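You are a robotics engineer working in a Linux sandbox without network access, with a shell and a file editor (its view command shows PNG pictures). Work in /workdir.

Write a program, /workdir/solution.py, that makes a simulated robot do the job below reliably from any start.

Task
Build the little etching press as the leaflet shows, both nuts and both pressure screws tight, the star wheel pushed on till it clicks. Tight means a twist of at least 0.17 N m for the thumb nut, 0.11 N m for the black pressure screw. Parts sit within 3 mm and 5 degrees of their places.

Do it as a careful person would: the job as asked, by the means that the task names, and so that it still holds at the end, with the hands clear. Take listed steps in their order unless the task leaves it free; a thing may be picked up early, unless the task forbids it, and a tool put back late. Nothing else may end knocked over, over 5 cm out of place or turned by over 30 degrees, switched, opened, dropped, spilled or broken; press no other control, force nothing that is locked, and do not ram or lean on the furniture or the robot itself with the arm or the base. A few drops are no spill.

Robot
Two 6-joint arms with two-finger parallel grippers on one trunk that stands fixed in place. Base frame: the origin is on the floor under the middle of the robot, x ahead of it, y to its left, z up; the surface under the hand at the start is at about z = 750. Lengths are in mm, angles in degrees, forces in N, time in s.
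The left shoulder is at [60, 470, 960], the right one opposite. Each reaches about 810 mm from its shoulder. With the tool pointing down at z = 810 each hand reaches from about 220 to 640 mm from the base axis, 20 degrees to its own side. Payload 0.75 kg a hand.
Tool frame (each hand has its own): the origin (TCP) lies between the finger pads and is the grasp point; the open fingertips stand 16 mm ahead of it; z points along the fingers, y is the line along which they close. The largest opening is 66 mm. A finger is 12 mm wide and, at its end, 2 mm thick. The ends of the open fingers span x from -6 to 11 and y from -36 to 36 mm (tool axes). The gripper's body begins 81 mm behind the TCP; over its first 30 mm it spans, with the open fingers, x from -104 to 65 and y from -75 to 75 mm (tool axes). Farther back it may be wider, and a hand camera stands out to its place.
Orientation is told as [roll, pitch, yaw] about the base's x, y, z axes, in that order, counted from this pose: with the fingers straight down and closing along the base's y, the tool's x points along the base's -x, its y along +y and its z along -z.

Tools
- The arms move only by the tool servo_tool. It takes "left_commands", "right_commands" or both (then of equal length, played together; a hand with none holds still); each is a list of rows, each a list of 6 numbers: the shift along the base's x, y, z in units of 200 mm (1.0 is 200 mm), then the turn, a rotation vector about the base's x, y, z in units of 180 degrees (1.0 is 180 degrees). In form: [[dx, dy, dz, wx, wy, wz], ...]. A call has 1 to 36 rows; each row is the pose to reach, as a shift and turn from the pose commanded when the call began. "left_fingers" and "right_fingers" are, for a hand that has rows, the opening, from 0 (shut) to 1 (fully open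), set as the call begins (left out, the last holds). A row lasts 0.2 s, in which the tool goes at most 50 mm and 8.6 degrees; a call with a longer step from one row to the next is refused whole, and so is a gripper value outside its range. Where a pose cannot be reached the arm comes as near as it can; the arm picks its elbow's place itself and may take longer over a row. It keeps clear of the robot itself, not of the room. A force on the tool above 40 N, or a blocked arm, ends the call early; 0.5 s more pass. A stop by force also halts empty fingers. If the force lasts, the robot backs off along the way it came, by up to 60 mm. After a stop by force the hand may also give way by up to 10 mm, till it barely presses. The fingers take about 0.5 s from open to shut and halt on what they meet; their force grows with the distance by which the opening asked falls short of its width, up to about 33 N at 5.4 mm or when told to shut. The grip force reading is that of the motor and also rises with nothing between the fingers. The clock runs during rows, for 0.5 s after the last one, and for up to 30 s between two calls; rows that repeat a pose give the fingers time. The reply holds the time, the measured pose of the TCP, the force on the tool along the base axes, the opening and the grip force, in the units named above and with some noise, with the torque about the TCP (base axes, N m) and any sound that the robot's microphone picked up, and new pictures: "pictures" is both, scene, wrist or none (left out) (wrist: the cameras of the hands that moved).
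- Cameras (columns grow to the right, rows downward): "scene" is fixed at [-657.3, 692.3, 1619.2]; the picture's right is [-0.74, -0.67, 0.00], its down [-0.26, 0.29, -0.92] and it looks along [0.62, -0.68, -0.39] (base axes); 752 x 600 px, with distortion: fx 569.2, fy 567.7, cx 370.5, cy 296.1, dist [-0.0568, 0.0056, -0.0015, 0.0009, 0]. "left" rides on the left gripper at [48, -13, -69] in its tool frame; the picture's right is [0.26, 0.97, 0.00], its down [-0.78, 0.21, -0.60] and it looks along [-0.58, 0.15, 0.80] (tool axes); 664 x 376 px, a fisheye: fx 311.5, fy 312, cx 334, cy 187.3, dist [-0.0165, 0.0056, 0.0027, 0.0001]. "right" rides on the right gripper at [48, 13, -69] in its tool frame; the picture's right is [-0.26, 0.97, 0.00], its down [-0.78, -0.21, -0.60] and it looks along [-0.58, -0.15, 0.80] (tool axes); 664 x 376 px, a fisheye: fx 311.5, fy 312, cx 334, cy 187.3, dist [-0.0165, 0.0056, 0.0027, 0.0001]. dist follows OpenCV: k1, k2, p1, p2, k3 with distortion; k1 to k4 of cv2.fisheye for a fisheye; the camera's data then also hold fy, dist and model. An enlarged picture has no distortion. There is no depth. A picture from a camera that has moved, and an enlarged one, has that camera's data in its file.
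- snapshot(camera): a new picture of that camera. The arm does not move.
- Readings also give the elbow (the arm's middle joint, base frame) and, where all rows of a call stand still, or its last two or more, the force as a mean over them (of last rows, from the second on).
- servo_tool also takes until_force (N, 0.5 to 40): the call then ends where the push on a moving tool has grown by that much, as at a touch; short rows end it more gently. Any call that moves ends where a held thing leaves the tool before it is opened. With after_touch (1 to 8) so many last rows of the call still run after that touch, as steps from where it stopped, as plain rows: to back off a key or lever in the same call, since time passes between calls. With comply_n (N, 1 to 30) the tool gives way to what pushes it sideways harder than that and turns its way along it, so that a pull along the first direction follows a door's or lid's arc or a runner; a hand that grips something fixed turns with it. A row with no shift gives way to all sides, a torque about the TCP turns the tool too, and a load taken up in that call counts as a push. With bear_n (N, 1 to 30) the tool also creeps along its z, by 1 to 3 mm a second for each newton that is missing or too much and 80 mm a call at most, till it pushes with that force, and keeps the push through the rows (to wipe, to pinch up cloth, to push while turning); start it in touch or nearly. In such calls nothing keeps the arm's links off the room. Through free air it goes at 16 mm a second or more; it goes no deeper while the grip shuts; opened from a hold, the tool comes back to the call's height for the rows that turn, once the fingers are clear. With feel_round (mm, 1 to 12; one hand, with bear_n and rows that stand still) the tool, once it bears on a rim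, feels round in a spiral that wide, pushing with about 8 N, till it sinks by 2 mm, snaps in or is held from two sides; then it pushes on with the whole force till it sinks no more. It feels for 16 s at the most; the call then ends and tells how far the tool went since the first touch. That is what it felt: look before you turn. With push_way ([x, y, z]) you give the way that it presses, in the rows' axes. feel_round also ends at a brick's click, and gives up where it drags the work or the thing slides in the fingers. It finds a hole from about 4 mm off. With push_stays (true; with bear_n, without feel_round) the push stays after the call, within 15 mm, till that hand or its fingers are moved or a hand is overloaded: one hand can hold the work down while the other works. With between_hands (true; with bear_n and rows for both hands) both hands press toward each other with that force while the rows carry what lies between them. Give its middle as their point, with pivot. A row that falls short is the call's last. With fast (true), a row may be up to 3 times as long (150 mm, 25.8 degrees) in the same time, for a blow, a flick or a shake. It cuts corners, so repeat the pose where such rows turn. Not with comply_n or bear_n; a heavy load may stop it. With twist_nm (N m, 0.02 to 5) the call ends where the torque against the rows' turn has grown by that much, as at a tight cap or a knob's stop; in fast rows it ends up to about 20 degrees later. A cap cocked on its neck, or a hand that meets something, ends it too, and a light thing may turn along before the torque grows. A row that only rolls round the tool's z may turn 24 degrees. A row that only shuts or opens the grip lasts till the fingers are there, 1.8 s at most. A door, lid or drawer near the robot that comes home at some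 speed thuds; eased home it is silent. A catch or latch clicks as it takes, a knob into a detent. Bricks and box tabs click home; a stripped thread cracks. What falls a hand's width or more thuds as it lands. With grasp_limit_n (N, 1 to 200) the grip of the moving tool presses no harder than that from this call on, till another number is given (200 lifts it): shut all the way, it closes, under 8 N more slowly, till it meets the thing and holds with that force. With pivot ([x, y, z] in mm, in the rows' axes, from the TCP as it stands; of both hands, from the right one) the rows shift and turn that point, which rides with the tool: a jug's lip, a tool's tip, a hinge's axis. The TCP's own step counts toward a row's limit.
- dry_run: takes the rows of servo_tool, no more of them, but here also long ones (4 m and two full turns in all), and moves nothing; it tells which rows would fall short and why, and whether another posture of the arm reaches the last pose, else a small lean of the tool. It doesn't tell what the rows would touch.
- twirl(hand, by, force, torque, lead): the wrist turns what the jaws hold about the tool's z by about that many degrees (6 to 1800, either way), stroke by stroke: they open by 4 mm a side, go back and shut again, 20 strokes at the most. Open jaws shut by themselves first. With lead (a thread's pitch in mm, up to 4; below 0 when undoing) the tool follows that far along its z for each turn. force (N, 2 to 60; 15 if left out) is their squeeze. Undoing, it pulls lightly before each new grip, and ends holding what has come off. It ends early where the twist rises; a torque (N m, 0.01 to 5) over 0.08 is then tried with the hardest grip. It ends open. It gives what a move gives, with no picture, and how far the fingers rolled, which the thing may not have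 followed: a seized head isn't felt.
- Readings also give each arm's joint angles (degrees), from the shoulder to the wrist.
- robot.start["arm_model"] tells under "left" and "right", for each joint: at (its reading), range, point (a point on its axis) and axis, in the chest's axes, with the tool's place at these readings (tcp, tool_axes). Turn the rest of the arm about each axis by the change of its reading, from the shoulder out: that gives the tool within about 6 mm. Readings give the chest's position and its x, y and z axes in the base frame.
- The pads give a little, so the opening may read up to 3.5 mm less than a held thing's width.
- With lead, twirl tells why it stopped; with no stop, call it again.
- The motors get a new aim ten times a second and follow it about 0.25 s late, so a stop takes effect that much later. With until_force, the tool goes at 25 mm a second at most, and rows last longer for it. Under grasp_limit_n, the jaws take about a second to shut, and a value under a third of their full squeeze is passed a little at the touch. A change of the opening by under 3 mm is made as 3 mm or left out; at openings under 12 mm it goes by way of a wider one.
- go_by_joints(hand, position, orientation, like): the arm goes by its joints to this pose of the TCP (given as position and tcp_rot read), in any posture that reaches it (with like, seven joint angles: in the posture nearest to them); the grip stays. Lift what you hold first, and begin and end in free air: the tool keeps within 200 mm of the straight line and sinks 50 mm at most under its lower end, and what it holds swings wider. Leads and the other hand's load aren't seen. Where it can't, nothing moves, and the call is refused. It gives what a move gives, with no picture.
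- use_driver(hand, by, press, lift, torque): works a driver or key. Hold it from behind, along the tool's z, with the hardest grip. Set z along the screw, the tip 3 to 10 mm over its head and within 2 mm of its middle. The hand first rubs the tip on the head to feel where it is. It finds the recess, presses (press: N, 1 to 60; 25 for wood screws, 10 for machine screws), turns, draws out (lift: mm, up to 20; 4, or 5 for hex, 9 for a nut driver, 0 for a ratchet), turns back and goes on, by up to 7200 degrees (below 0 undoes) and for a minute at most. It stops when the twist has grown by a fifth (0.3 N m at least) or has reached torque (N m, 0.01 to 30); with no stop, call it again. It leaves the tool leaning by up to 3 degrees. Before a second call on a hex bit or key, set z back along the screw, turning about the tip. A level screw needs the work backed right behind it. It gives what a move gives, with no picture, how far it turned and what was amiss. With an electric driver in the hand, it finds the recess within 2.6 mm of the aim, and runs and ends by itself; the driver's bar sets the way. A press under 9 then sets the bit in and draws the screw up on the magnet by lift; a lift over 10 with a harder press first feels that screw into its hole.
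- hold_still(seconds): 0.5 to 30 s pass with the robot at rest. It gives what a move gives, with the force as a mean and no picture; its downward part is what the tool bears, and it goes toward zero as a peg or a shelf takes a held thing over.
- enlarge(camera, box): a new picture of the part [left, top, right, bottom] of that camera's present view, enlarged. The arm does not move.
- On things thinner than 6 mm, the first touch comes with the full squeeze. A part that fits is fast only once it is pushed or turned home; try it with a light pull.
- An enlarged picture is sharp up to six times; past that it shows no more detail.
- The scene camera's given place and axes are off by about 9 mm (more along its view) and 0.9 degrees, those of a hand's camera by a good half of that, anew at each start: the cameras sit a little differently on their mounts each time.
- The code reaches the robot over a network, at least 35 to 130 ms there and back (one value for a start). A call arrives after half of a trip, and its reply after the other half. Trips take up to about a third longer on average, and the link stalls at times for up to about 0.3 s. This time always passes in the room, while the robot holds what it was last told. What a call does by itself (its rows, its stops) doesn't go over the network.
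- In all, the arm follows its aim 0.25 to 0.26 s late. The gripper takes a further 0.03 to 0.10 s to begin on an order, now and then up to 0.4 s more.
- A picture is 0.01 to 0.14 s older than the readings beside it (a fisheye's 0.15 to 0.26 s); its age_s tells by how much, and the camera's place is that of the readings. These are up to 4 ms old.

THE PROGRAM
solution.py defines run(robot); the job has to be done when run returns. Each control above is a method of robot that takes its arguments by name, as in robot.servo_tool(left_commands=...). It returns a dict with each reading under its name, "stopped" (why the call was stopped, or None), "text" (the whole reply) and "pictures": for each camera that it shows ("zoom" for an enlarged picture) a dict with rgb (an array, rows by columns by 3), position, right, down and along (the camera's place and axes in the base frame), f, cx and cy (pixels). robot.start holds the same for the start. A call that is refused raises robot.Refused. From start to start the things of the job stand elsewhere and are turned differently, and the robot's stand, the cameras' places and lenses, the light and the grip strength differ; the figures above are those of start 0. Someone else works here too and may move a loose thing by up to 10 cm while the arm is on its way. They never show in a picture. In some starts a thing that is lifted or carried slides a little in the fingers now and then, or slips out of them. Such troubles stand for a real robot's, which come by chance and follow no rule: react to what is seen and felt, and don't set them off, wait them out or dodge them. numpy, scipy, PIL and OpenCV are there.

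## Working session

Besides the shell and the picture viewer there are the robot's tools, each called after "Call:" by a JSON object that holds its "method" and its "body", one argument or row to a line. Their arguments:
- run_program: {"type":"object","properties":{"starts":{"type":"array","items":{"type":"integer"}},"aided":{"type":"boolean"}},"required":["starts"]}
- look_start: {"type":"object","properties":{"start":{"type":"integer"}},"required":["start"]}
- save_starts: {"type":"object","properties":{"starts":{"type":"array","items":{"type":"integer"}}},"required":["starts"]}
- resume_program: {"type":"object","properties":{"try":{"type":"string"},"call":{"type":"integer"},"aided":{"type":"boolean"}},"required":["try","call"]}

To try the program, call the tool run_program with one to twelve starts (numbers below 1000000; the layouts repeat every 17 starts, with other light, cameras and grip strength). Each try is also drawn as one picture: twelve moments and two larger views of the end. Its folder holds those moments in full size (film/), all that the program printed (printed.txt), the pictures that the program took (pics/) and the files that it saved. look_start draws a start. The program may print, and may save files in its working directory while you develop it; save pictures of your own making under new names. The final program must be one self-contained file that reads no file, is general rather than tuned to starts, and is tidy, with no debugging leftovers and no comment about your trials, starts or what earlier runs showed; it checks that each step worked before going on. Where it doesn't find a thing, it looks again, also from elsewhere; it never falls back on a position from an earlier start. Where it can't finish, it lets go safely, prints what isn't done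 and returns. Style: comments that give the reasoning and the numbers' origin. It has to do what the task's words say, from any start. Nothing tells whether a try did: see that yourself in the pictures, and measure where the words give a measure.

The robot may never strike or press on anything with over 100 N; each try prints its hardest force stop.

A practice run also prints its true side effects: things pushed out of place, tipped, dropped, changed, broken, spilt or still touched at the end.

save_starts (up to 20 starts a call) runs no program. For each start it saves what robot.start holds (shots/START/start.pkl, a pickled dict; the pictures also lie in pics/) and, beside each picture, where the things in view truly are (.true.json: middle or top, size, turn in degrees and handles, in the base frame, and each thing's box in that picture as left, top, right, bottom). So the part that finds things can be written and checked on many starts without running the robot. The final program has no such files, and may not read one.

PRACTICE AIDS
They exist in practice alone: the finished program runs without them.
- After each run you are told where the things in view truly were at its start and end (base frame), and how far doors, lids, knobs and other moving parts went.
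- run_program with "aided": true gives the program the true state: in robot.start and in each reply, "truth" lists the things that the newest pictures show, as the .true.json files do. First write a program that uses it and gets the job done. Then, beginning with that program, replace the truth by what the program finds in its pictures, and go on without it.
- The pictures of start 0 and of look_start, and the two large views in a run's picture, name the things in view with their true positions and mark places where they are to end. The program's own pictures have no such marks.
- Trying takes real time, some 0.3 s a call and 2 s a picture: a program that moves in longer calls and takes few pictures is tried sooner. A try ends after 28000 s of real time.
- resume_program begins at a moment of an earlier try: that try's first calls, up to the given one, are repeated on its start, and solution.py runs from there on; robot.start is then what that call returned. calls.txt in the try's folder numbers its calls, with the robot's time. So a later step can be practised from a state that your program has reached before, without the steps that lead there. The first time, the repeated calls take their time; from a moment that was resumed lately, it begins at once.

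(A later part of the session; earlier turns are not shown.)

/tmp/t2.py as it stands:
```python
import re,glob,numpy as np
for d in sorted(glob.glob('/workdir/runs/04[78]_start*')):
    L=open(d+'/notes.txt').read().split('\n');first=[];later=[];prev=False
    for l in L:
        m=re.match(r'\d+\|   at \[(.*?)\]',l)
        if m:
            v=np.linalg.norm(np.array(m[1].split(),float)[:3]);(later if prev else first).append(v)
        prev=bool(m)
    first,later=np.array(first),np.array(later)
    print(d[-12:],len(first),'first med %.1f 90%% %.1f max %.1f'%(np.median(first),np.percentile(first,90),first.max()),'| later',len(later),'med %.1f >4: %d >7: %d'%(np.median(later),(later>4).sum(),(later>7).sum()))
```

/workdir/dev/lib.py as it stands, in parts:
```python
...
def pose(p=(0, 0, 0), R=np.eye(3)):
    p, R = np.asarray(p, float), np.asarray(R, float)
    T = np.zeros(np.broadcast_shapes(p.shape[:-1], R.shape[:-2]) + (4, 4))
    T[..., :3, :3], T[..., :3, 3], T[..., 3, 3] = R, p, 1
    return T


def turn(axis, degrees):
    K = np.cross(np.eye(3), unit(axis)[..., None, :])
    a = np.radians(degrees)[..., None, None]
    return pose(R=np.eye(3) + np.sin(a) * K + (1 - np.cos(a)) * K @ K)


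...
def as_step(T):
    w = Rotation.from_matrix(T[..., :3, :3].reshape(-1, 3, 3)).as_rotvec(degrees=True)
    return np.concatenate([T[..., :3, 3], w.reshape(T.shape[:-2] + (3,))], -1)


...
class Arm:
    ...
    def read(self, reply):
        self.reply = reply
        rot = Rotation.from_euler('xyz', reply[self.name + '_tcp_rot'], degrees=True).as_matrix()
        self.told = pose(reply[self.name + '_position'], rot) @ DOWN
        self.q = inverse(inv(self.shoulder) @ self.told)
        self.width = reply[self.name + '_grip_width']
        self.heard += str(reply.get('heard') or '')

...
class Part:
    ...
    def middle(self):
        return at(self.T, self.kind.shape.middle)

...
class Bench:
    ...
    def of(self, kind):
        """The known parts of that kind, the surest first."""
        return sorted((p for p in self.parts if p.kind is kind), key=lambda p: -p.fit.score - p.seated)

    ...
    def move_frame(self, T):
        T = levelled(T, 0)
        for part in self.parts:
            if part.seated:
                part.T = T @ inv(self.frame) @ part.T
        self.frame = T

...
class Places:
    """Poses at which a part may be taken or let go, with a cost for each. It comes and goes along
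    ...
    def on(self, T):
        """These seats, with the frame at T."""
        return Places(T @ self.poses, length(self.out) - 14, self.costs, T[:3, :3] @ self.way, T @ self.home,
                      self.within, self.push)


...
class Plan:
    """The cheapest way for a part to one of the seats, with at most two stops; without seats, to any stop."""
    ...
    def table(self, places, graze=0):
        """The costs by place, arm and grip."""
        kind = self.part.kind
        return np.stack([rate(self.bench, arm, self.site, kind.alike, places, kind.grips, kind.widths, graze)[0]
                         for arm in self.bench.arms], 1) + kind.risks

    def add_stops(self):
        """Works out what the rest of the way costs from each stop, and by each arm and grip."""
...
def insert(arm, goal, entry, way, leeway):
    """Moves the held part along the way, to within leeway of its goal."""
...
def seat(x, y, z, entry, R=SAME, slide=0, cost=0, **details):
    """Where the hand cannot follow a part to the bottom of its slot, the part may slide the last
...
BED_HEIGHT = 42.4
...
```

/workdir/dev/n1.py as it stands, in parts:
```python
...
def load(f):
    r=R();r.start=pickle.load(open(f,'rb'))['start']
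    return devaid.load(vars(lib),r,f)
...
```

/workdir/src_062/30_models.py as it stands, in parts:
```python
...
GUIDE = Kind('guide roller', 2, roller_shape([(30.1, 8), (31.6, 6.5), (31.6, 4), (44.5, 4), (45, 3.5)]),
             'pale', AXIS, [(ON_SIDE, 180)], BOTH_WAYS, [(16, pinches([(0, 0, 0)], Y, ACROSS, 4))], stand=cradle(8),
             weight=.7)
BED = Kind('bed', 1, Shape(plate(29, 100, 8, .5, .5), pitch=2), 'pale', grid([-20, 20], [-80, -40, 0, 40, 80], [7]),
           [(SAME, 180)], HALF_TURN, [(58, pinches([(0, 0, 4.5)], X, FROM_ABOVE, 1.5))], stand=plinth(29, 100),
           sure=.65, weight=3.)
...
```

```bash
cd /workdir; cat src/40_arm.py src/50_site.py
```

```text
# ---------------------------------------------------------------------------------------------
# One arm. Joint angles q: shoulder azimuth, upper arm from the upright, elbow bend, forearm roll,
# wrist bend, tool roll. Link lengths and ranges follow from robot.start["arm_model"].
# ---------------------------------------------------------------------------------------------
UPPER_ARM, FOREARM, TOOL = 305.94, 300., 199.7
OPEN = 66.
DOWN = turn(Y, 180)                 # the tool at roll, pitch and yaw 0
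# Some degrees inside the joints' ranges, and off the straight wrist and the stretched elbow, where the
# readings go astray.
LOWEST = np.array([-120, -45, 17, -160, 12, -168])
HIGHEST = np.array([120, 79, 152, 160, 120, 168])
# Friction holds each joint this far short of its aim, and it gives way this far per N m (measured
# by pressing on the board).
PLAY = np.array([.29, .6, .36, .1, .1, .2])
GIVE = np.array([.7, .23, .24, 1.05, .55, 0])
# How far the arm may differ from what the motors tell: its foot (6), each joint's zero (6) and the
# camera's mount (6). The foot's values also take up the first, rough sight of the frame.
ARM_DOUBT = np.array([40, 40, 20, 1, 1, 8, .01, 1.2, 1.2, 5, 4, 4, 5, 5, 12, .6, .6, .6])


def links(q):
    """The poses of the six links, counted from the shoulder."""
    T, poses = SAME, []
    for j, (axis, reach) in enumerate(((Z, 0), (Y, 0), (Y, UPPER_ARM), (Z, FOREARM), (Y, 0), (Z, 0))):
        T = T @ pose(reach * Z) @ turn(axis, q[..., j])
        poses.append(T)
    return poses


def forward(q):
    return links(q)[-1] @ pose(TOOL * Z)


def inverse(T):
    """Joint angles with the elbow up; where T is too far, the elbow comes out straight."""
    wrist = T[..., :3, 3] - TOOL * T[..., :3, 2]
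    far = length(wrist)
    bend = np.arccos(np.clip((far ** 2 - UPPER_ARM ** 2 - FOREARM ** 2) / (2 * UPPER_ARM * FOREARM), -1, 1))
    lean = np.arccos(wrist[..., 2] / far) - np.arctan2(FOREARM * np.sin(bend), UPPER_ARM + FOREARM * np.cos(bend))
    q = np.degrees([np.arctan2(wrist[..., 1], wrist[..., 0]), lean, bend])
    M = turn(Y, -q[1] - q[2]) @ turn(Z, -q[0]) @ T
    rest = [np.arctan2(M[..., 1, 2], M[..., 0, 2]), np.arccos(np.clip(M[..., 2, 2], -1, 1)),
            np.arctan2(M[..., 2, 1], -M[..., 2, 0])]
    return np.stack([*q, *np.degrees(rest)], -1)


def give(q, loads):
    """Degrees by which each joint gives way to loads: (link, mm along its z, force in the shoulder's axes)."""
    L, torque = links(q), np.zeros(np.shape(q))
    for j, axis in enumerate((2, 1, 1, 2, 1, 2)):
        for link, out, force in loads:
            if link >= j:
                lever = at(L[link], out * Z) - L[j][..., :3, 3]
                torque[..., j] += (np.cross(lever / 1000, force) * L[j][..., :3, axis]).sum(-1)
    return GIVE * torque


def sag(q):
    """How far the links' weights (N, fitted to the arm's droop) draw each joint."""
    return give(q, [(1, .7 * UPPER_ARM, -5.8 * Z), (2, .35 * FOREARM, -2.9 * Z), (3, -.15 * FOREARM, -2.9 * Z),
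                    (5, 92, -4.9 * Z)])


def reachable(q, slack=0):
    return ((q > LOWEST - slack) & (q < HIGHEST + slack)).all(-1)


def paced(postures, pace):
    """Rows along a chain of postures, at pace mm or 8 degrees a row, easing in and out."""
    dense = np.vstack([postures[0], *(between(a, b, 1.5)[1:] for a, b in zip(postures, postures[1:]))])
    d = as_step(inv(forward(dense[:-1])) @ forward(dense[1:]))
    time = np.r_[0, np.cumsum(np.maximum(length(d[:, :3]) / pace, length(d[:, 3:]) / 8) + 1e-9)]
    n = int(time[-1] + 2.2)
    speeds = np.minimum(1, np.minimum(np.arange(n) + 1, np.arange(n, 0, -1) - .5) / 2)
    ticks = np.cumsum(speeds) / speeds.sum() * time[-1]
    return np.stack([np.interp(ticks, time, column) for column in dense.T], 1)


class Trouble(Exception):
    """A step did not go as planned."""
    def __init__(self, text): super().__init__(text); 'torque' in text or note('TROUBLE', text)  # DEV


class Hopeless(Exception):
    """No further try would help."""


class Arm:
    """Turns true tool poses into commands and readings into true poses.

    The motors' readings are off by several degrees, but in a steady way: a fixed error of the arm's
    foot, of each joint's zero and of the camera's mount. These are solved from sights of the frame."""

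    def __init__(self, robot, name):
        self.robot, self.name, self.heard = robot, name, ''
        start = robot.start
        self.shoulder = pose(np.add(start['arm_model'][name]['point'][1], np.round(start['chest position'])))
        self.read(start)
        self.lens = Picture(start['pictures'][name])
        self.told_mount = inv(self.told) @ self.lens.told
        self.skin = hand_skin(self.told_mount[:3, 3])
        self.told_foot = pose((-500, 0, -760)) @ self.shoulder      # a guess until the frame is found
        self.sights = []
        self.errors, self.doubt = np.zeros(18), np.diag(ARM_DOUBT ** 2)
        self.aim, self.anchored = self.told, False      # the commanded pose, and whether it is sure
        self.bias, self.side = np.zeros(6), np.zeros(6)
        self.opening, self.held, self.load, self.cast = OPEN, None, 0., np.ones(3)

    def read(self, reply):
        self.reply = reply
        rot = Rotation.from_euler('xyz', reply[self.name + '_tcp_rot'], degrees=True).as_matrix()
        self.told = pose(reply[self.name + '_position'], rot) @ DOWN
        self.q = inverse(inv(self.shoulder) @ self.told)
        self.width = reply[self.name + '_grip_width']
        self.heard += str(reply.get('heard') or '')

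    def has_clicked(self):
        return 'snap' in self.heard or 'click' in self.heard

    def ask(self, control, **arguments):
        try:
            return getattr(self.robot, control)(**arguments)
        except self.robot.Refused as refusal:
            raise Trouble(f'the {self.name} arm refused: {refusal}')

    def call(self, control, **arguments):
        self.read(self.ask(control, **arguments))

    # ----- true poses
    def tool(self, q=None, errors=None):
        e = self.errors if errors is None else errors
        return self.told_foot @ step(e[..., :6]) @ forward((self.q if q is None else q) + e[..., 6:12])

    def mount(self, errors=None):
        return self.told_mount @ step((self.errors if errors is None else errors)[..., 12:])

    def camera(self, q=None, errors=None):
        return self.tool(q, errors) @ self.mount(errors)

    def joints(self, T):
        q = inverse(inv(self.told_foot @ step(self.errors[:6])) @ T)
        return np.where(q[..., 2:3] > 1, q - self.errors[6:12], 0)      # 0 is never reachable

    def camera_slopes(self, q):
        """How the frame's pose in the camera's axes changes with each error, for a stack of postures."""
        nudged = self.camera(q[:, None], self.errors + .01 * np.eye(18))
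        return np.swapaxes(as_step(nudged @ inv(self.camera(q))[:, None]), 1, 2) / .01

    def calibrate(self, picture, fit):
        """Takes one more sight of the frame into the estimate of the arm's errors."""
        floor = np.diag(np.square([.1, .1, .1, .03, .03, .03]))        # the readings' rounding
        self.sights.append((picture.q, inv(fit.T) @ picture.camera, np.linalg.inv(np.linalg.inv(fit.weight) + floor)))
        q, cameras, weights = map(np.array, zip(*self.sights))
        prior = np.diag(ARM_DOUBT ** -2.)
        for round_ in range(8):
            miss, J = as_step(cameras @ inv(self.camera(q))), self.camera_slopes(q)
            odd = np.einsum('ni,nij,nj->n', miss, weights, miss) * (round_ > 2)
            W = weights / (1 + odd / 30)[:, None, None]                # a false sight counts little
            self.doubt = np.linalg.inv(prior + np.einsum('nia,nij,njb->ab', J, W, J))
            self.errors = self.errors + self.doubt @ (np.einsum('nia,nij,nj->a', J, W, miss) - prior @ self.errors)

    # ----- pictures
    def picture(self, data, mask_fingers=True):
        picture = Picture(data)
        picture.q = inverse(inv(self.shoulder) @ picture.told @ inv(self.told_mount))
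        picture.camera, picture.cast = self.camera(picture.q), self.cast
        if mask_fingers:
            mask = np.zeros(picture.rgb.shape[:2], np.uint8)
            for piece in finger_pieces(self.width):
                P = at(inv(self.mount()), skin([piece], 8))
                uv = picture.project(P[P[:, 2] > 5])
                cv2.fillConvexPoly(mask, cv2.convexHull(np.clip(uv, -9000, 9000).astype(np.int32)), 1)
            rim = 2 * int(picture.f[0] / 110) + 1       # about 0.7 mm more at the fingertips
            picture.fingers = cv2.dilate(mask, np.ones((rim, rim))) > 0
        return picture

    def snapshot(self):
        return self.picture(self.ask('snapshot', camera=self.name)['pictures'][self.name])

    def zoom(self, middle, radius, mask_fingers=True):
        """An enlarged picture of the ball round that point."""
        P = at(inv(self.camera()), middle)
        half = np.clip(self.lens.f[0] * radius / length(P), 32, self.lens.size[1] / 2 - 1)
        uv = np.clip(self.lens.project(P), half, self.lens.size - half)
        reply = self.ask('enlarge', camera=self.name, box=[int(v) for v in (*(uv - half), *(uv + half))])
        return self.picture(reply['pictures']['zoom'], mask_fingers)

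    def look(self, shape, T):
        """The sharpest picture that holds all of the shape."""
        middle = at(T, shape.middle)
        if shape.radius + 8 > .5 * length(middle - self.camera()[:3, 3]):
            return self.snapshot()
        return self.zoom(middle, shape.radius + 14)

    # ----- moving
    def yielding(self, q, push):
        """Degrees by which the joints give way when the finger pads push with that force."""
        return give(q, [(5, TOOL + 10, push @ (self.told_foot @ step(self.errors[:6]))[:3, :3])])

    def holding_up(self, q):
        """The joints' aims that hold them at q, against their own weight and the load."""
        return q - sag(q) + self.yielding(q, self.load * Z)

    def anchor(self):
        """Rows count from the commanded pose, which no reply tells; this makes it known. Free air only."""
        T = self.shoulder @ forward(self.holding_up(self.q))
        rot = Rotation.from_matrix((T @ DOWN)[:3, :3]).as_euler('xyz', degrees=True)
        try:
            self.call('go_by_joints', hand=self.name, position=T[:3, 3].tolist(), orientation=rot.tolist())
        except Trouble:
            return
        self.aim, self.anchored = T, True
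        self.bias, self.side = np.zeros(6), np.zeros(6)

    def forget_aim(self):
        """At a stop the commanded pose becomes the measured one, and the arm then sags under it."""
        self.aim, self.anchored = self.shoulder @ forward(self.holding_up(self.q)), False
        self.bias, self.side = np.zeros(6), np.zeros(6)

    def adrift(self):
        """Whether the commanded pose is in doubt. The controller may also shift it without a word, as
        after a grip under load; the joints then rest farther from their aims than their play explains."""
        apart = abs(inverse(inv(self.shoulder) @ self.aim) - self.holding_up(self.q))
        return not self.anchored or (apart > PLAY + .8).any()

    def aims(self, path, push=None):
        """The commands that take the joints along the path: each leads its joint by the play. For a push
        (a force at the finger pads) it leads further by what the joint gives way under it: an aim
        simply set beyond the work would press mostly sideways, as the arm is far stiffer along its reach."""
        here, side, sides = self.q, self.side, []
        for q in path:
            moves = abs(q - here) > .04
            here, side = np.where(moves, q, here), np.where(moves, np.sign(q - here), side)
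            sides.append(side)
        lead = PLAY * np.array(sides)
        if push is not None:
            lead += self.yielding(path, push)
        return self.shoulder @ forward(self.holding_up(path) + self.bias + lead), side

    def rows(self, aims):
        turns = as_step(aims @ inv(self.aim))[:, 3:]
        for before, w in zip(turns, turns[1:]):     # past half a turn, count on instead of jumping back
            w -= 360 * unit(w) * (length(w - before) > 180)
        return np.c_[(aims[:, :3, 3] - self.aim[:3, 3]) / 200, turns / 180].round(6).tolist()

    def send(self, aims, **options):
        self.call('servo_tool', **{self.name + '_commands': self.rows(aims)}, **options)
        self.aim = aims[-1]
        if self.reply['stopped']:
            self.forget_aim()
            raise Trouble(f"the {self.name} arm was stopped: {self.reply['stopped']}")

    def follow(self, path, rest=3, learn=.5, push=None, **options):
        """Goes along a path of joint angles, one row each, and rests for some rows: the soft joints
        take a second to come to a stand. In free air, the share `learn` of what they then miss is
        added to their aims from there on."""
        aims, self.side = self.aims(np.array([*path] + [path[-1]] * rest), push)
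        rows = []
        for a, b in zip([self.aim, *aims], aims):       # taking up the play can make a row pass 50 mm or 8.6 degrees
            d = as_step(inv(a) @ b)
            n = int(max(length(d[:3]) / 49, length(d[3:]) / 8.5)) + 1
            rows += [a @ step(d * k / n) for k in range(1, n + 1)]
        while rows:                                     # a call takes 36 rows, and is kept under half a turn
            n = np.argmax(np.r_[length(np.array(self.rows(np.array(rows[:36])))[:, 3:]) > .9, True])
            self.send(np.array(rows[:n]), **options)
            rows = rows[n:]
        self.bias = self.bias + learn * np.clip(path[-1] - self.q, -1.5, 1.5)

    def trace(self, tools, rest=3, learn=.5, **options):
        """Goes through these tool poses, one row each."""
        path = self.joints(tools)
        if not reachable(path, 4).all() or abs(np.diff([self.q, *path], axis=0)).max() > 45:
            raise Trouble(f'the {self.name} arm cannot reach that far')
        self.follow(path, rest, learn, **options)

    def glide(self, T, pace=6., rest=3, learn=.5, **options):
        """A slow move in a straight line, at pace mm a row."""
        here = self.tool()
        d = as_step(inv(here) @ T)
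        n = int(max(length(d[:3]) / pace, length(d[3:]) / 4)) + 1
        self.trace(here @ step(np.outer(np.arange(1, n + 1) / n, d)), rest, learn, **options)

    def set_fingers(self, opening, **options):
        self.opening = opening
        self.send(self.aim[None], **{self.name + '_fingers': float(np.clip(opening / OPEN, 0, 1))}, **options)


# ---------------------------------------------------------------------------------------------
# What stands where, and paths that keep clear of it.
# ---------------------------------------------------------------------------------------------
class Site:
    """A map of the greatest height at each millimetre: all obstacles count as solid down to the table."""
    CORNER, SIZE = np.array([-500, -850]), np.array([900, 1700])

    def __init__(self, solids):
        self.heights = np.full(self.SIZE, TABLE_TOP, np.float32)
        x0, x1, y0, y1 = BOARD - np.repeat(self.CORNER, 2)
        self.heights[x0:x1, y0:y1] = BOARD_TOP
        self.widened = {}
        for shape, T in solids:
            for body, planes in zip(shape.bodies, np.split(shape.planes, shape.first[1:])):
                self.add(at(T, body), planes @ inv(T))

    def add(self, corners, planes):
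        lo = np.clip(np.floor(corners[:, :2].min(0) - self.CORNER), 0, self.SIZE - 1).astype(int)
        hi = np.clip(np.ceil(corners[:, :2].max(0) - self.CORNER) + 1, 1, self.SIZE).astype(int)
        x, y = np.ogrid[lo[0]:hi[0], lo[1]:hi[1]]
        top, bottom = corners[:, 2].max(), corners[:, 2].min()
        for a, b, c, d in planes:
            room = .3 - (a * (x + self.CORNER[0]) + b * (y + self.CORNER[1]) + d)
            if c > -1e-3:
                top = np.minimum(top, room / max(c, 1e-3))
            else:
                bottom = np.maximum(bottom, room / c)
        patch = self.heights[lo[0]:hi[0], lo[1]:hi[1]]
        np.maximum(patch, np.where(top >= bottom, top, TABLE_TOP), out=patch)

    def over(self, P, margin):
        """How high the points are over the highest thing within margin mm of them."""
        if margin not in self.widened:
            self.widened[margin] = cv2.dilate(self.heights, np.ones((2 * margin + 1,) * 2)).astype(np.float16)
        i = np.clip(P[..., 0] + (.5 - self.CORNER[0]), 0, self.SIZE[0] - 1).astype(np.int32)
        j = np.clip(P[..., 1] + (.5 - self.CORNER[1]), 0, self.SIZE[1] - 1).astype(np.int32)
        return P[..., 2] - self.widened[margin][i, j]

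    def room(self, arm, tools, opening, carried=None, wide=False, least=0):
        """By how much each tool pose could sink before the hand comes too near to something: within a
        millimetre at the fingertips for careful moves; quick ones stray by up to a centimetre. Below
        `least` the answer is not worked out fully."""
        tips, roots = both_fingers(TIP_SKIN, opening), both_fingers(ROOT_SKIN, opening)
        groups = [(arm.skin, 6, 3), (tips, 1, 0), (roots, 4, 2)] + [(carried, 1, 0)] * (carried is not None)
        room = np.full(len(tools), np.inf)
        for some in (slice(0, None, 13), slice(None)):
            for points, margin, height in groups:
                left = np.flatnonzero(room > least)
                for i in np.array_split(left, len(left) // 300 + 1):
                    P = at(tools[i], points[some])
                    over = self.over(P, margin + 10 * wide) - height - 12 * wide
                    if wide:        # also over the tallest loose part, wherever someone may have put it
                        over = np.minimum(over, P[..., 2] - 44)
                    room[i] = np.minimum(room[i], over.min(1))
        return room

    def leeway(self, arm, q, wide, least=0):
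        """The room in each posture, for the hand with its present opening and load."""
        carried = arm.held and at(arm.held.grip, arm.held.kind.shape.P[::3])
        return self.room(arm, arm.tool(q), arm.opening, carried, wide, least)

    def clears(self, arm, q, wide):
        return self.leeway(arm, q, wide) > 0


def strain(q):
    """A cost that keeps postures away from the joints' ends, the stretched elbow and the straight wrist,
    and the wrist off the chest, which it meets within 130 mm of the shoulders' line."""
    near = np.maximum(0, 1 - np.minimum(q - LOWEST, HIGHEST - q) / [10, 9, 10, 25, 18, 25])
    wrist = UPPER_ARM * np.exp(1j * np.radians(q[..., 1])) + FOREARM * np.exp(1j * np.radians(q[..., 1] + q[..., 2]))
    cramped = (wrist.imag * np.cos(np.radians(q[..., 0])) < 130) & (wrist.real < 120)
    return np.where(reachable(q), (2 * near ** 2).sum(-1) + 8 * cramped, np.inf)


def effort(a, b):
    """About the seconds that a move between two postures takes."""
    return (np.abs(a - b) / [25, 25, 35, 40, 40, 40]).max(-1)


def ways_up(arm, site, q):
    """Chains of postures from q to where the hand has room all round, each with its cost. They go
    straight up and then tip the upper arm back, which lifts the hand even at full stretch."""
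    line = np.vstack([q, arm.joints(pose(np.outer(np.arange(10, 131, 10), Z)) @ arm.tool(q))])
    smooth = 1 + np.cumprod(reachable(line[1:]) & (abs(np.diff(line, axis=0)).max(1) < 20)).sum()
    lifts, ways = np.array([0, 2, 4, 7, 10, 14, 19, 26]), []
    for n in {1, min(4, smooth), smooth}:
        bend = line[n - 1]
        tops = np.maximum(bend - np.outer(lifts, np.eye(6)[1]), np.minimum(LOWEST, bend))
        free = site.clears(arm, tops, True)
        if free.any():
            room = site.leeway(arm, between(bend, tops[free][0], .5), False, -np.inf)
            if room.min() >= min(0, room[0]):
                ways += [(n + lift, np.vstack([line[:n], top])) for lift, top in zip(lifts[free], tops[free])]
    return ways


def ways_out(arm, site):
    """The ways up from where the hand is. If there are none, as when it has come to rest just inside a
    margin, it first takes the least step that opens one."""
    here = arm.tool()
    steps = [pose(mm * way) @ here for mm in (5, 12, 25) for way in (-here[:3, 2], Z, -np.sign(here[1, 3]) * Y, -X)]
    for q in [arm.q, *arm.joints(np.array(steps))]:
        ways = ways_up(arm, site, q) if abs(q - arm.q).max() < 25 else []
        if ways:
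            return [(cost, np.vstack([arm.q, chain])) for cost, chain in ways]
    return []


def find_way(arm, site, goal):
    """Rows from here to the goal: slowly up, quickly across, slowly down."""
    downs = ways_up(arm, site, goal)
    pairs = [(i + j, up, down) for i, up in ways_out(arm, site) for j, down in downs]
    pairs.sort(key=lambda pair: pair[0])
    for i in np.unique(np.geomspace(1, len(pairs), 70).round().astype(int)) if pairs else ():      # low ones first
        _, up, down = pairs[i - 1]
        if site.clears(arm, between(up[-1], down[-1], 1.2), True).all():
            legs = (up, 24), (np.array([up[-1], down[-1]]), 42), (down[::-1], 20)
            return np.vstack([paced(chain, pace) for chain, pace in legs if np.ptp(chain, axis=0).any()] + [goal])
    return None


def travel(arm, site, goal, then=()):
    """A move through free air. False where there is no way, or where the robot itself is in it or in
    that of the postures that are to follow."""
    if arm.adrift() and site.clears(arm, arm.q[None], True)[0]:
        arm.anchor()
    path = find_way(arm, site, goal)
    if path is None:
        note('no way', arm.q, goal)  # DEV
        return False
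    trial = arm.rows(arm.aims(np.array([*path[::-1][::len(path) // 33 + 1][::-1], *then]))[0])
    text = arm.ask('dry_run', **{arm.name + '_commands': trial})['text']
    if 'every row' not in text:
        note('dry run refuses', arm.q, goal, len(trial), text)  # DEV
        return False
    arm.bias = arm.bias * .5
    if arm.adrift():
        note('adrift', arm.anchored, inverse(inv(arm.shoulder) @ arm.aim) - arm.holding_up(arm.q))  # DEV
        n = site.clears(arm, np.vstack([arm.q, path[:-1]]), True).argmax()      # the first row in free air
        if n:
            arm.follow(path[:n], learn=0)
        arm.anchor()
        path = path[n:]
    arm.follow(path, rest=4)
    return True


def views(arm, site, target, distances, lowest=45, count=500):
    """Postures that show the target between the open fingers, from at least `lowest` degrees up."""
    random = np.random.default_rng(int(arm.reply['t'] * 10))
    spin, roll = random.uniform(-180, 180, (2, count))
    slant = np.degrees(np.arccos(random.uniform(np.sin(np.radians(lowest)), 1, count)))
    # The fingers take up the picture's lower half, so the target is put 8 degrees above its middle.
    cameras = pose(target) @ turn(Z, spin) @ turn(Y, 180 - slant) @ turn(Z, roll) \
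        @ pose(-random.uniform(*distances, count)[:, None] * Z) @ turn(X, -8)
    q = arm.joints(cameras @ inv(arm.mount()))
    q = q[strain(q) < 1]
    return q[site.clears(arm, q, True)]


def travel_to_best(arm, site, postures, costs):
    costs = costs + effort(postures, arm.q) + strain(postures)
    return any(np.isfinite(costs[i]) and travel(arm, site, postures[i]) for i in np.argsort(costs)[:8])


def park(arm, site):
    """Draws the hand up and back, as far out to its own side as there is room."""
    side, outward = np.sign(arm.shoulder[1, 3]), np.array([25, 10, -5, -20, -35]).repeat(2)
    q = np.array([[side * a, -15, 110, 0, 80, arm.q[5] * (k % 2)] for k, a in enumerate(outward)])
    costs = np.where(site.clears(arm, q, True) & site.clears(arm, q + side * np.eye(6)[0] * 2, True), -outward, np.inf)
    if effort(q[costs == costs.min()], arm.q).min() > .3:
        travel_to_best(arm, site, q, costs)
```

View /workdir/runs/063_start226/film.png

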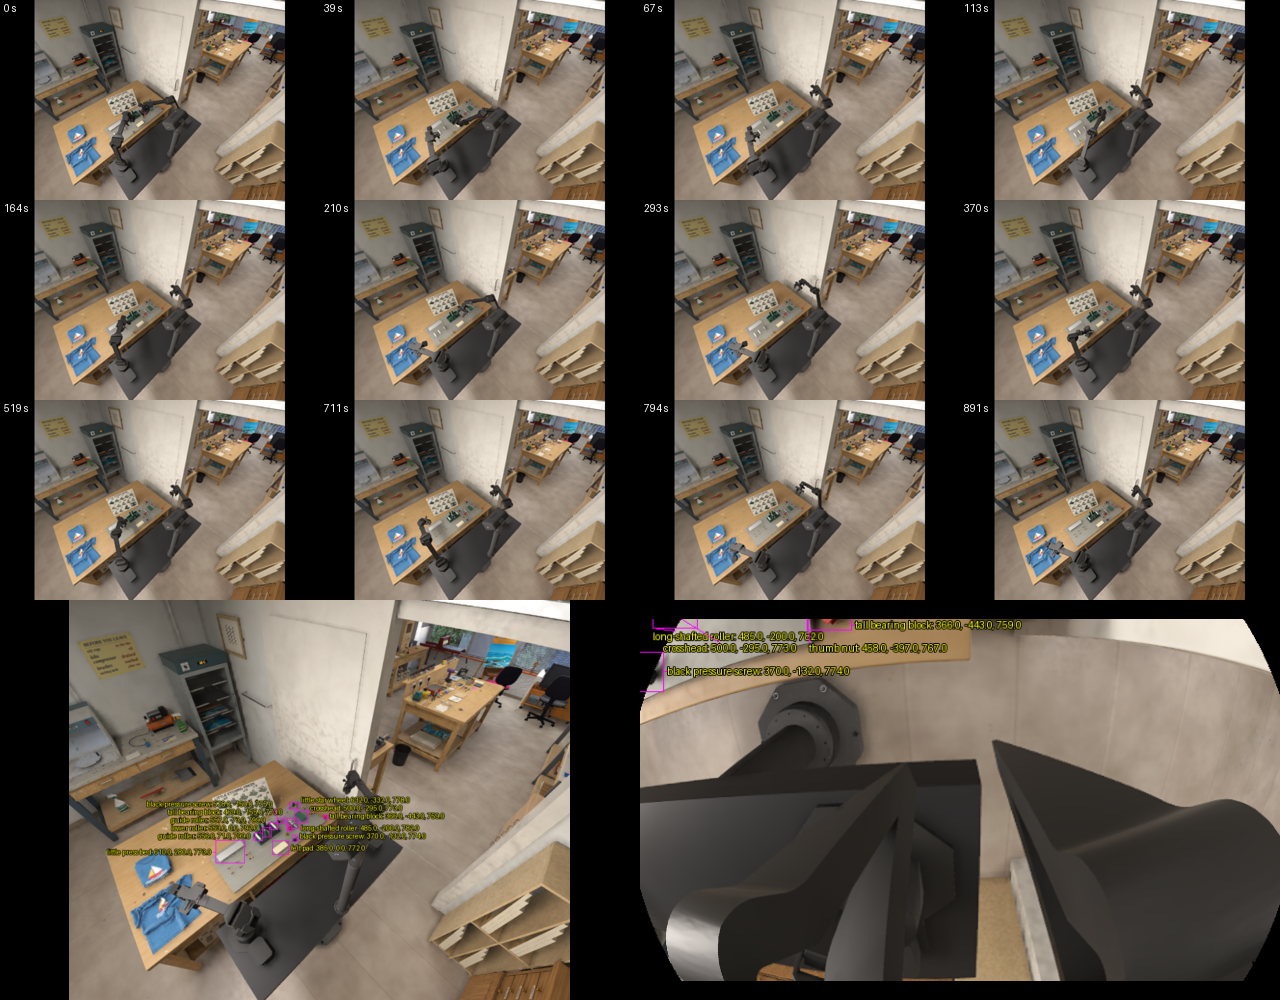

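```bash
cd /workdir/dev; python build.py lib; sed -n 120,239p ../src/30_models.py; cat > /tmp/t1.py <<'E'
import sys,time;sys.path.insert(0,'/workdir/dev')
from n1 import *
lib.note=lambda *a:None
f='/workdir/runs/064_start226/s6.pkl'
b=load(f)
print(as_step(b.frame))
for p in b.parts: print(p.kind.name,p.middle(),p.seated)
bed=b.of(BED)[0]
seats = [seat(0, y, BED_HEIGHT, 84, cost=abs(y) / 24, within=(9, 4)) for y in (-58, -46, 46, 58)]
def test(tag):
    t=time.time()
    p=Plan(b,bed,seats)
    each=[np.isfinite(p.table(s.on(b.frame))[0]).sum(1) for s in seats]
    first=p.table(Places(bed.T,bed.entry))[0]
    p.add_stops()
    print(tag,'take',np.isfinite(first).sum(1),'seats',*each,'direct',np.isfinite(first+p.finish).sum(1),'onward',(first+p.onward).min(1),'stops',len(p.stops.poses),(p.stops.costs<99).sum(),round(time.time()-t,1))
    return p,first
p,first=test('as is')
print(np.where(np.isfinite(first+p.finish)[0])[0]);print([ (j,BED.grips[j][:3,3],BED.grips[j][:3,2]) for j in np.where(np.isfinite(first+p.finish)[0])[0]])
g=[g for g in b.of(GUIDE) if g.middle()[1]>0][0];T=g.T
for d in ([0,0,1],[0,0,2],[0,0,3],[2,0,0],[-2,0,0],[0,2,0],[0,-2,0]):
    g.T=pose(d)@T;test(d)
g.T=T
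T=bed.T
for a in (-3,3):
    bed.T=T@turn(Z,a);test(('yaw',a))
bed.T=T@turn(Z,180);test('180')
E
PYTHONPATH=.:$PYTHONPATH python /tmp/t1.py
```

```text
    colour, tinted: points within the solid that show in that colour; squeeze: the grip's limit in N;
    stand: the height and shape of what the kit holds it on; sure: the least score of a true fit;
    weight: in N, from its volume in steel, where that matters to the soft joints."""

    def __init__(self, name, count, shape, colour, tinted, rests, alike, holds=(), squeeze=200, stand=(0, None),
                 sure=.5, weight=0.):
        self.name, self.count, self.shape = name, count, shape
        self.squeeze, self.sure, self.weight = squeeze, sure, weight
        self.colour, self.tinted, (self.raised, self.stand) = colour, np.array(tinted, float), stand
        self.alike, self.round = np.array(alike), len(alike) > 4
        self.rests = [(pose(-at(R, shape.middle) * [1, 1, 0] - at(R, shape.corners)[:, 2].min() * Z) @ R, period)
                      for R, period in rests]
        if holds:
            self.grips = np.vstack([grips for _, grips in holds])
            self.widths, self.risks = np.vstack([[(w, 1.5 * k)] * len(grips) for k, (w, grips) in enumerate(holds)]).T
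            free = [not shape.holds(P, 8).any() for P in at(self.grips, hand_skin((48, 0, -69)))]
            self.grips, self.widths, self.risks = self.grips[free], self.widths[free], self.risks[free]

    def lying(self, pitch, steady=False):
        """Its poses on a level at the origin, at yaws this far apart; steady ones rest squarely."""
        return np.vstack([turn(Z, np.arange(0, period, pitch)) @ T for T, period in self.rests
                          if not steady or abs(T[2, :3]).max() > .999])


def block_shape(flat, peak):
    """A bearing block: a core with a V seat, 20 x 12.8, between two flanges that straddle a cheek.
    Its flat end and the peaks of its V are at these heights."""
    up = np.sign(peak - flat)
    end, floor = peak - 1.7 * up, peak - 5.7 * up
    flange = [(6.4, flat + up), (7.4, flat), (9.4, flat), (9.4, end - up), (8.4, end), (7.4, end), (6.4, end - up)]
    half = [(4.3, flat), (10, flat), (10, peak), (4.3, floor)]
    return Shape([prism(np.array(flange) * [side, 1], 1, -14, 14) for side in (-1, 1)]
                 + [prism(np.array(half) * [side, 1], 0, -6.35, 6.35) for side in (-1, 1)]
                 + [box(-6.35, 6.35, -4.3, 4.3, *sorted((flat, floor)))], pitch=.8)


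def roller_shape(half, shaft=None):
    """A roller along z from the profile of its half; the long shaft points to -z."""
    other = [(-z, r) for z, r in half[::-1]]
    if shaft:
        other[:2] = [(z - shaft + half[-1][0], r) for z, r in other[:2]]
    return Shape(cones=lathe(other + half), pitch=1.5)


def cradle(r):
    return 7, Shape([box(r / 2, r + 7, -r - 2, r + 2, z - 4, z + 4) for z in (-20, 20)], pitch=20)


def plinth(a, b):
    return 9, Shape([box(4 - a, a - 4, 4 - b, b - 4, -9, 0)], pitch=20)


BALL = np.array([43.3, 0, 9])       # the middle of one of the star wheel's four


def star_shape():
    cones, balls = lathe([(0, 10.5), (34.6, 10.5), (36, 9.1)]), []
    for R in turn(Z, np.arange(0, 360, 90)):
        cones += lathe([(10.5, 2.5), (37, 2.5)], pose(9 * Z) @ R @ turn(Y, 90))
        balls.append((at(R, BALL), 6.4))
    return Shape(cones=cones, balls=balls, pitch=1.2)


SPINS, HALF_TURN = turn(Z, np.arange(0, 360, 15)), [SAME, turn(Z, 180)]
ON_SIDE, ON_END, UPSIDE_DOWN = turn(Y, 90), turn(X, 90), turn(X, 180)
ALL_ROUND, FROM_ABOVE, ACROSS = np.arange(-180, 180, 7.5), np.arange(-67.5, 68, 7.5), np.arange(45, 136, 7.5)
ON_FLANGE = np.arange(-56, -39, 2)      # a block taken by one flange lets the hand lean toward a far slot
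ROLLER = [(26.5, 15), (28, 13.5), (28, 5), (34, 5), (34, 10), (44, 10), (44, 5), (45.2, 5), (46, 4.2)]
AXIS = grid([0], [0], [-24, -12, 0, 12, 24])
BLOCK_RESTS = [(SAME, 180), (UPSIDE_DOWN, 180), (ON_SIDE, 360), (ON_END, 360)]
BOTH_WAYS = np.vstack([SPINS, UPSIDE_DOWN @ SPINS])

SHORT = Kind('short bearing block', 2, block_shape(0, 11.7), 'brass', grid([-8, 0, 8], [-8, 0, 8], [4]),
             BLOCK_RESTS, HALF_TURN,
             [(18.8, pinches([(0, 0, 6)], X, ALL_ROUND, 2)), (28, pinches([(0, 0, 6)], Y, ALL_ROUND[::2], 4)),
              (28, pinches([(-8.3, 0, 5.2)], Y, ON_FLANGE, 0))])
TALL = Kind('tall bearing block', 2, block_shape(25.7, 0), 'red', grid([-7, 7], [-8, 8], [8, 15, 22]),
            BLOCK_RESTS, HALF_TURN,
            [(18.8, pinches([(0, 0, 18)], X, ALL_ROUND, 2)), (28, pinches([(0, 0, 15)], Y, ALL_ROUND[::2], 6)),
             (28, pinches([(-8.3, 0, 17)], Y, ON_FLANGE, 0))])
LOWER = Kind('lower roller', 1, roller_shape(ROLLER), 'pale', AXIS, [(ON_SIDE, 180)], BOTH_WAYS,
             [(30, pinches([(0, 0, 0)], Y, ACROSS, 6))], stand=cradle(15), weight=3.6)
UPPER = Kind('long-shafted roller', 1, roller_shape(ROLLER, 67), 'pale', AXIS, [(ON_SIDE, 360)], SPINS,
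             [(30, pinches([(0, 0, 0)], Y, ACROSS, 6))], stand=cradle(15), weight=3.8)
GUIDE = Kind('guide roller', 2, roller_shape([(30.1, 8), (31.6, 6.5), (31.6, 4), (44.5, 4), (45, 3.5)]),
             'pale', AXIS, [(ON_SIDE, 180)], BOTH_WAYS, [(16, pinches([(0, 0, 0)], Y, ACROSS, 4))], stand=cradle(8),
             weight=.7)
BED = Kind('bed', 1, Shape(plate(29, 100, 8, .5, .5), pitch=2), 'pale', grid([-20, 20], [-80, -40, 0, 40, 80], [7]),
           [(SAME, 180)], HALF_TURN, [(58, pinches([(0, 0, 4.5)], X, FROM_ABOVE, 1.5))], stand=plinth(29, 100),
           sure=.65, weight=3.)
FELT = Kind('felt', 1, Shape(plate(27, 55.2, 5, .5, .5), pitch=2), 'pale', grid([-20, 20], [-45, -20, 0, 20, 45], [4]),
            [(SAME, 180)], HALF_TURN, [(54, pinches([(0, 43, 2.5)], X, FROM_ABOVE, 1.5))], squeeze=14,
            stand=plinth(27, 55), sure=.65)
CROSSHEAD = Kind('crosshead', 1,
                 Shape(plate(48.1, 29, 8, 1, 0),
                       rings=[((s * CHEEK, y, 8), r) for s in (-1, 1) for y, r in ((-s * STUD, 3.5), (0, 4.25))]),
                 'green', grid([-25, 0, 25], [-20, 0, 20], [7]), [(SAME, 180)], HALF_TURN,
                 [(58, pinches([(0, 0, 4.5)], Y, FROM_ABOVE, 1.5)),
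                  (58, pinches(grid([-20, 20], [0], [4.5]), Y, FROM_ABOVE, 1))],
                 stand=plinth(48, 29), weight=1.2)
NUT = Kind('thumb nut', 2,
           Shape(cones=lathe([(0, 7.5), (4, 7.5), (4, 12.32), (14, 12.32)]),
                 rings=[((0, 0, 0), 3.5), ((0, 0, 14), 3.5)], pitch=.8, rough=.2),
           'brass', circle(10 * Z, 8, 8)[0], [(SAME, 1), (UPSIDE_DOWN, 1), (ON_SIDE, 360)], SPINS,
           [(25, pinches([(0, 0, 9.5)], Y, ALL_ROUND[8:-7], 3)), (25, pinches([(0, 0, 6)], Y, FROM_ABOVE + 180, 1.5))],
           sure=.45)
SCREW = Kind('pressure screw', 2,
             Shape(cones=lathe([(0, 2.5), (1.4, 3.9), (10.9, 3.9), (10.9, 6), (13.9, 6), (13.9, 4), (35.9, 4),
                                (35.9, 13.75), (47, 13.75), (49, 11.8)]), pitch=.8, rough=.2),
             'black', [*circle(42 * Z, 8, 4)[0], *grid([0], [0], [6, 12, 20, 28])],
             [(ON_SIDE, 360), (UPSIDE_DOWN, 1), (turn(Y, 74), 360)], SPINS,
             [(27.5, pinches([(0, 0, 42.5)], Y, ALL_ROUND, 3))], sure=.52)
# After a fall the star wheel may lie on two balls and its hub's tip, or stand on two and lean on something.
STAR = Kind('star wheel', 1, star_shape(), 'red', circle(BALL[2] * Z, BALL[0], 4)[0],
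            [(SAME, 90), (turn(Y, 139.5) @ turn(Z, 45), 360), (ON_SIDE @ turn(Z, 45), 360)], SPINS,
            [(21, pinches([(0, 0, 26)], Y, FROM_ABOVE, 5))])
NUT.rim, SCREW.rim = 10.5, 43       # the height at which the fingers turn them
BUSH = Kind('wooden bush', 2, Shape(cones=lathe([(0, 13), (16, 13)]), rings=[((0, 0, 16), 4.5)], pitch=.8),
            'wood', circle(14 * Z, 9, 8)[0], [(SAME, 1)], SPINS)
KINDS = [UPPER, LOWER, GUIDE, BED, FELT, CROSSHEAD, STAR, SCREW, TALL, NUT, SHORT, BUSH]
[-0.1 -0.2  0.   0.   0.   0. ]
long-shafted roller [ -69.7 -200.8   15.3] False
lower roller [-1.8  0.1 27.8] True
guide roller [  1.2 -72.8  34.8] True
guide roller [ 1.3 71.8 35.1] True
bed [ 55.4 278.2   6.3] False
felt [-170.6    0.3    7. ] False
crosshead [ -54.5 -295.2    7.7] False
star wheel [  77.3 -332.7   12.8] False
pressure screw [-161.7  -98.3    9.9] False
pressure screw [  20.6 -150.6    8.5] False
tall bearing block [ -85.9 -155.1    8.5] False
tall bearing block [-189.3 -444.    -5.5] False
thumb nut [-114.4 -110.5    2.9] False
thumb nut [ -97.3 -397.6    1.9] False
wooden bush [  -5.1 -375.5    1.8] False
wooden bush [ -79.9 -374.7    2.4] False
short bearing block [-39.5  -0.   17.8] True
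short bearing block [39.3 -0.7 17.4] True
as is take [24  0] seats [0 6] [0 6] [6 0] [8 0] direct [8 0] onward [2.7 inf] stops 14 12 0.4
[ 0  1  2  4 19 21 22 23]
[(np.int64(0), array([ 0., 12., 13.]), array([ 0. , -0.7, -0.7])), (np.int64(1), array([ 0. ,  6.8, 17.5]), array([ 0. , -0.6, -0.8])), (np.int64(2), array([ 0. , 10.8, 14.5]), array([ 0. , -0.6, -0.8])), (np.int64(4), array([ 0. ,  9.4, 15.8]), array([ 0. , -0.5, -0.9])), (np.int64(19), array([ 0. , -9.4, 15.8]), array([ 0. ,  0.5, -0.9])), (np.int64(21), array([  0. , -10.8,  14.5]), array([ 0. ,  0.6, -0.8])), (np.int64(22), array([ 0. , -6.8, 17.5]), array([ 0. ,  0.6, -0.8])), (np.int64(23), array([  0., -12.,  13.]), array([ 0. ,  0.7, -0.7]))]
[0, 0, 1] take [24  0] seats [0 6] [0 6] [6 0] [8 0] direct [8 0] onward [2.7 inf] stops 14 12 0.4
[0, 0, 2] take [24  0] seats [0 6] [0 6] [6 0] [8 0] direct [8 0] onward [2.7 inf] stops 14 12 0.4
[0, 0, 3] take [24  0] seats [0 6] [0 6] [6 0] [8 0] direct [8 0] onward [2.7 inf] stops 14 12 0.4
[2, 0, 0] take [24  0] seats [0 6] [0 6] [6 0] [8 0] direct [8 0] onward [2.7 inf] stops 14 12 0.4
[-2, 0, 0] take [24  0] seats [0 6] [0 6] [6 0] [8 0] direct [8 0] onward [2.7 inf] stops 14 12 0.4
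[0, 2, 0] take [24  0] seats [0 6] [0 6] [6 0] [8 0] direct [8 0] onward [2.7 inf] stops 14 12 0.4
[0, -2, 0] take [24  0] seats [0 6] [0 6] [6 0] [8 0] direct [8 0] onward [2.7 inf] stops 14 12 0.4
('yaw', -3) take [24  0] seats [0 6] [0 6] [6 0] [8 0] direct [8 0] onward [2.7 inf] stops 14 12 0.4
('yaw', 3) take [24  0] seats [0 6] [0 6] [6 0] [8 0] direct [8 0] onward [2.7 inf] stops 14 12 0.4
180 take [24  0] seats [0 6] [0 6] [6 0] [8 0] direct [8 0] onward [2.7 inf] stops 14 12 0.4
```

```bash
cd /workdir/dev; sed -n 95,119p ../src/30_models.py; python - <<'E'
import re
s=open('/tmp/t1.py').read()
s=s[:s.index("g=[g for")]+'''
T=bed.T
for dz in (-2,-4,-6,-8,-10,3):
    bed.T=pose((0,0,dz))@T;test(('dz',dz))
bed.T=T
for a in (-4,4):
    bed.T=T@turn(X,a);test(('tiltx',a))
    bed.T=T@turn(Y,a);test(('tilty',a))
bed.T=T
p,first=test('again')
p.finish[0]=np.inf;p.add_stops();print((first+p.onward).min(1))
F=b.frame
for d in ([5,0,0],[10,0,0],[20,0,0],[0,-10,0],[0,-20,0],[0,-30,0]):
    b.move_frame(pose(d)@F);test(d)
b.move_frame(F)
for a in (-4,4):
    b.move_frame(turn(Z,a)@F);test(('yaw',a))
'''
open('/tmp/t2.py','w').write(s)
E
PYTHONPATH=.:$PYTHONPATH python /tmp/t2.py | tail -22
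```

```text
    return np.vstack([skin([box(*b) for b in boxes], 13), *fronts, skin([box(*WRIST)], 24)])


def both_fingers(points, opening):
    points = points + opening / 2 * Y
    return np.vstack([points, points * [1, -1, 1]])


def pinches(points, closing, leans, depth):
    """Tool poses in a part's axes. The fingers close along that axis and their tips pass the point by
    depth; at lean 0 they point along -z. The camera may be on either side."""
    grips = []
    for point in points:
        for lean in leans:
            for y in (closing, -closing):
                R = turn(closing, lean) @ pose(R=np.c_[np.cross(y, -Z), y, -Z])
                grips.append(pose(point) @ R @ pose(depth * Z - FINGERTIP))
    return np.array(grips)


class Kind:
    """A kind of part.

    rests: for each way it can lie, the turn from its own axes and the yaw after which that repeats;
    alike: turns that leave it as it is; holds: (width, tool poses) for each way to take it, surest first;
[ 0  1  2  4 19 21 22 23]
[(np.int64(0), array([ 0., 12., 13.]), array([ 0. , -0.7, -0.7])), (np.int64(1), array([ 0. ,  6.8, 17.5]), array([ 0. , -0.6, -0.8])), (np.int64(2), array([ 0. , 10.8, 14.5]), array([ 0. , -0.6, -0.8])), (np.int64(4), array([ 0. ,  9.4, 15.8]), array([ 0. , -0.5, -0.9])), (np.int64(19), array([ 0. , -9.4, 15.8]), array([ 0. ,  0.5, -0.9])), (np.int64(21), array([  0. , -10.8,  14.5]), array([ 0. ,  0.6, -0.8])), (np.int64(22), array([ 0. , -6.8, 17.5]), array([ 0. ,  0.6, -0.8])), (np.int64(23), array([  0., -12.,  13.]), array([ 0. ,  0.7, -0.7]))]
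('dz', -2) take [24  0] seats [0 6] [0 6] [6 0] [8 0] direct [8 0] onward [2.7 inf] stops 14 12 0.4
('dz', -4) take [24  0] seats [0 6] [0 6] [6 0] [8 0] direct [8 0] onward [2.7 inf] stops 14 12 0.4
('dz', -6) take [24  0] seats [0 6] [0 6] [6 0] [8 0] direct [8 0] onward [3.3 inf] stops 14 12 0.4
('dz', -8) take [14  0] seats [0 6] [0 6] [6 0] [8 0] direct [0 0] onward [8.5 inf] stops 15 13 0.4
('dz', -10) take [2 0] seats [0 6] [0 6] [6 0] [8 0] direct [0 0] onward [9.1 inf] stops 21 19 0.5
('dz', 3) take [24  0] seats [0 6] [0 6] [6 0] [8 0] direct [8 0] onward [2.7 inf] stops 14 12 0.4
('tiltx', -4) take [22  0] seats [0 6] [0 6] [6 0] [8 0] direct [6 0] onward [2.8 inf] stops 14 12 0.4
('tilty', -4) take [24  0] seats [0 6] [0 6] [6 0] [8 0] direct [8 0] onward [2.8 inf] stops 14 12 0.4
('tiltx', 4) take [24  0] seats [0 6] [0 6] [6 0] [8 0] direct [8 0] onward [2.6 inf] stops 14 12 0.4
('tilty', 4) take [22  0] seats [0 6] [0 6] [6 0] [8 0] direct [8 0] onward [2.8 inf] stops 14 12 0.4
again take [24  0] seats [0 6] [0 6] [6 0] [8 0] direct [8 0] onward [2.7 inf] stops 14 12 0.4
[inf inf]
[5, 0, 0] take [24  0] seats [0 6] [0 4] [6 0] [6 0] direct [6 0] onward [2.9 inf] stops 14 12 0.4
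[10, 0, 0] take [24  0] seats [0 6] [0 2] [4 0] [6 0] direct [6 0] onward [3.2 inf] stops 15 13 0.3
[20, 0, 0] take [24  0] seats [0 2] [0 2] [2 0] [2 0] direct [2 0] onward [3.7 inf] stops 16 0 0.4
[0, -10, 0] take [24  0] seats [0 8] [0 6] [6 0] [6 0] direct [6 0] onward [ 3. inf] stops 15 13 0.4
[0, -20, 0] take [24  0] seats [ 0 10] [0 8] [2 0] [6 0] direct [6 0] onward [3.2 inf] stops 16 15 0.4
[0, -30, 0] take [24  0] seats [ 0 10] [ 0 10] [2 0] [4 0] direct [4 0] onward [3.5 inf] stops 19 17 0.4
('yaw', -4) take [24  0] seats [ 0 10] [0 6] [2 0] [6 0] direct [6 0] onward [3.3 inf] stops 14 13 0.3
('yaw', 4) take [24  0] seats [0 2] [0 2] [10  0] [10  0] direct [10  0] onward [2.6 inf] stops 14 11 0.4
```

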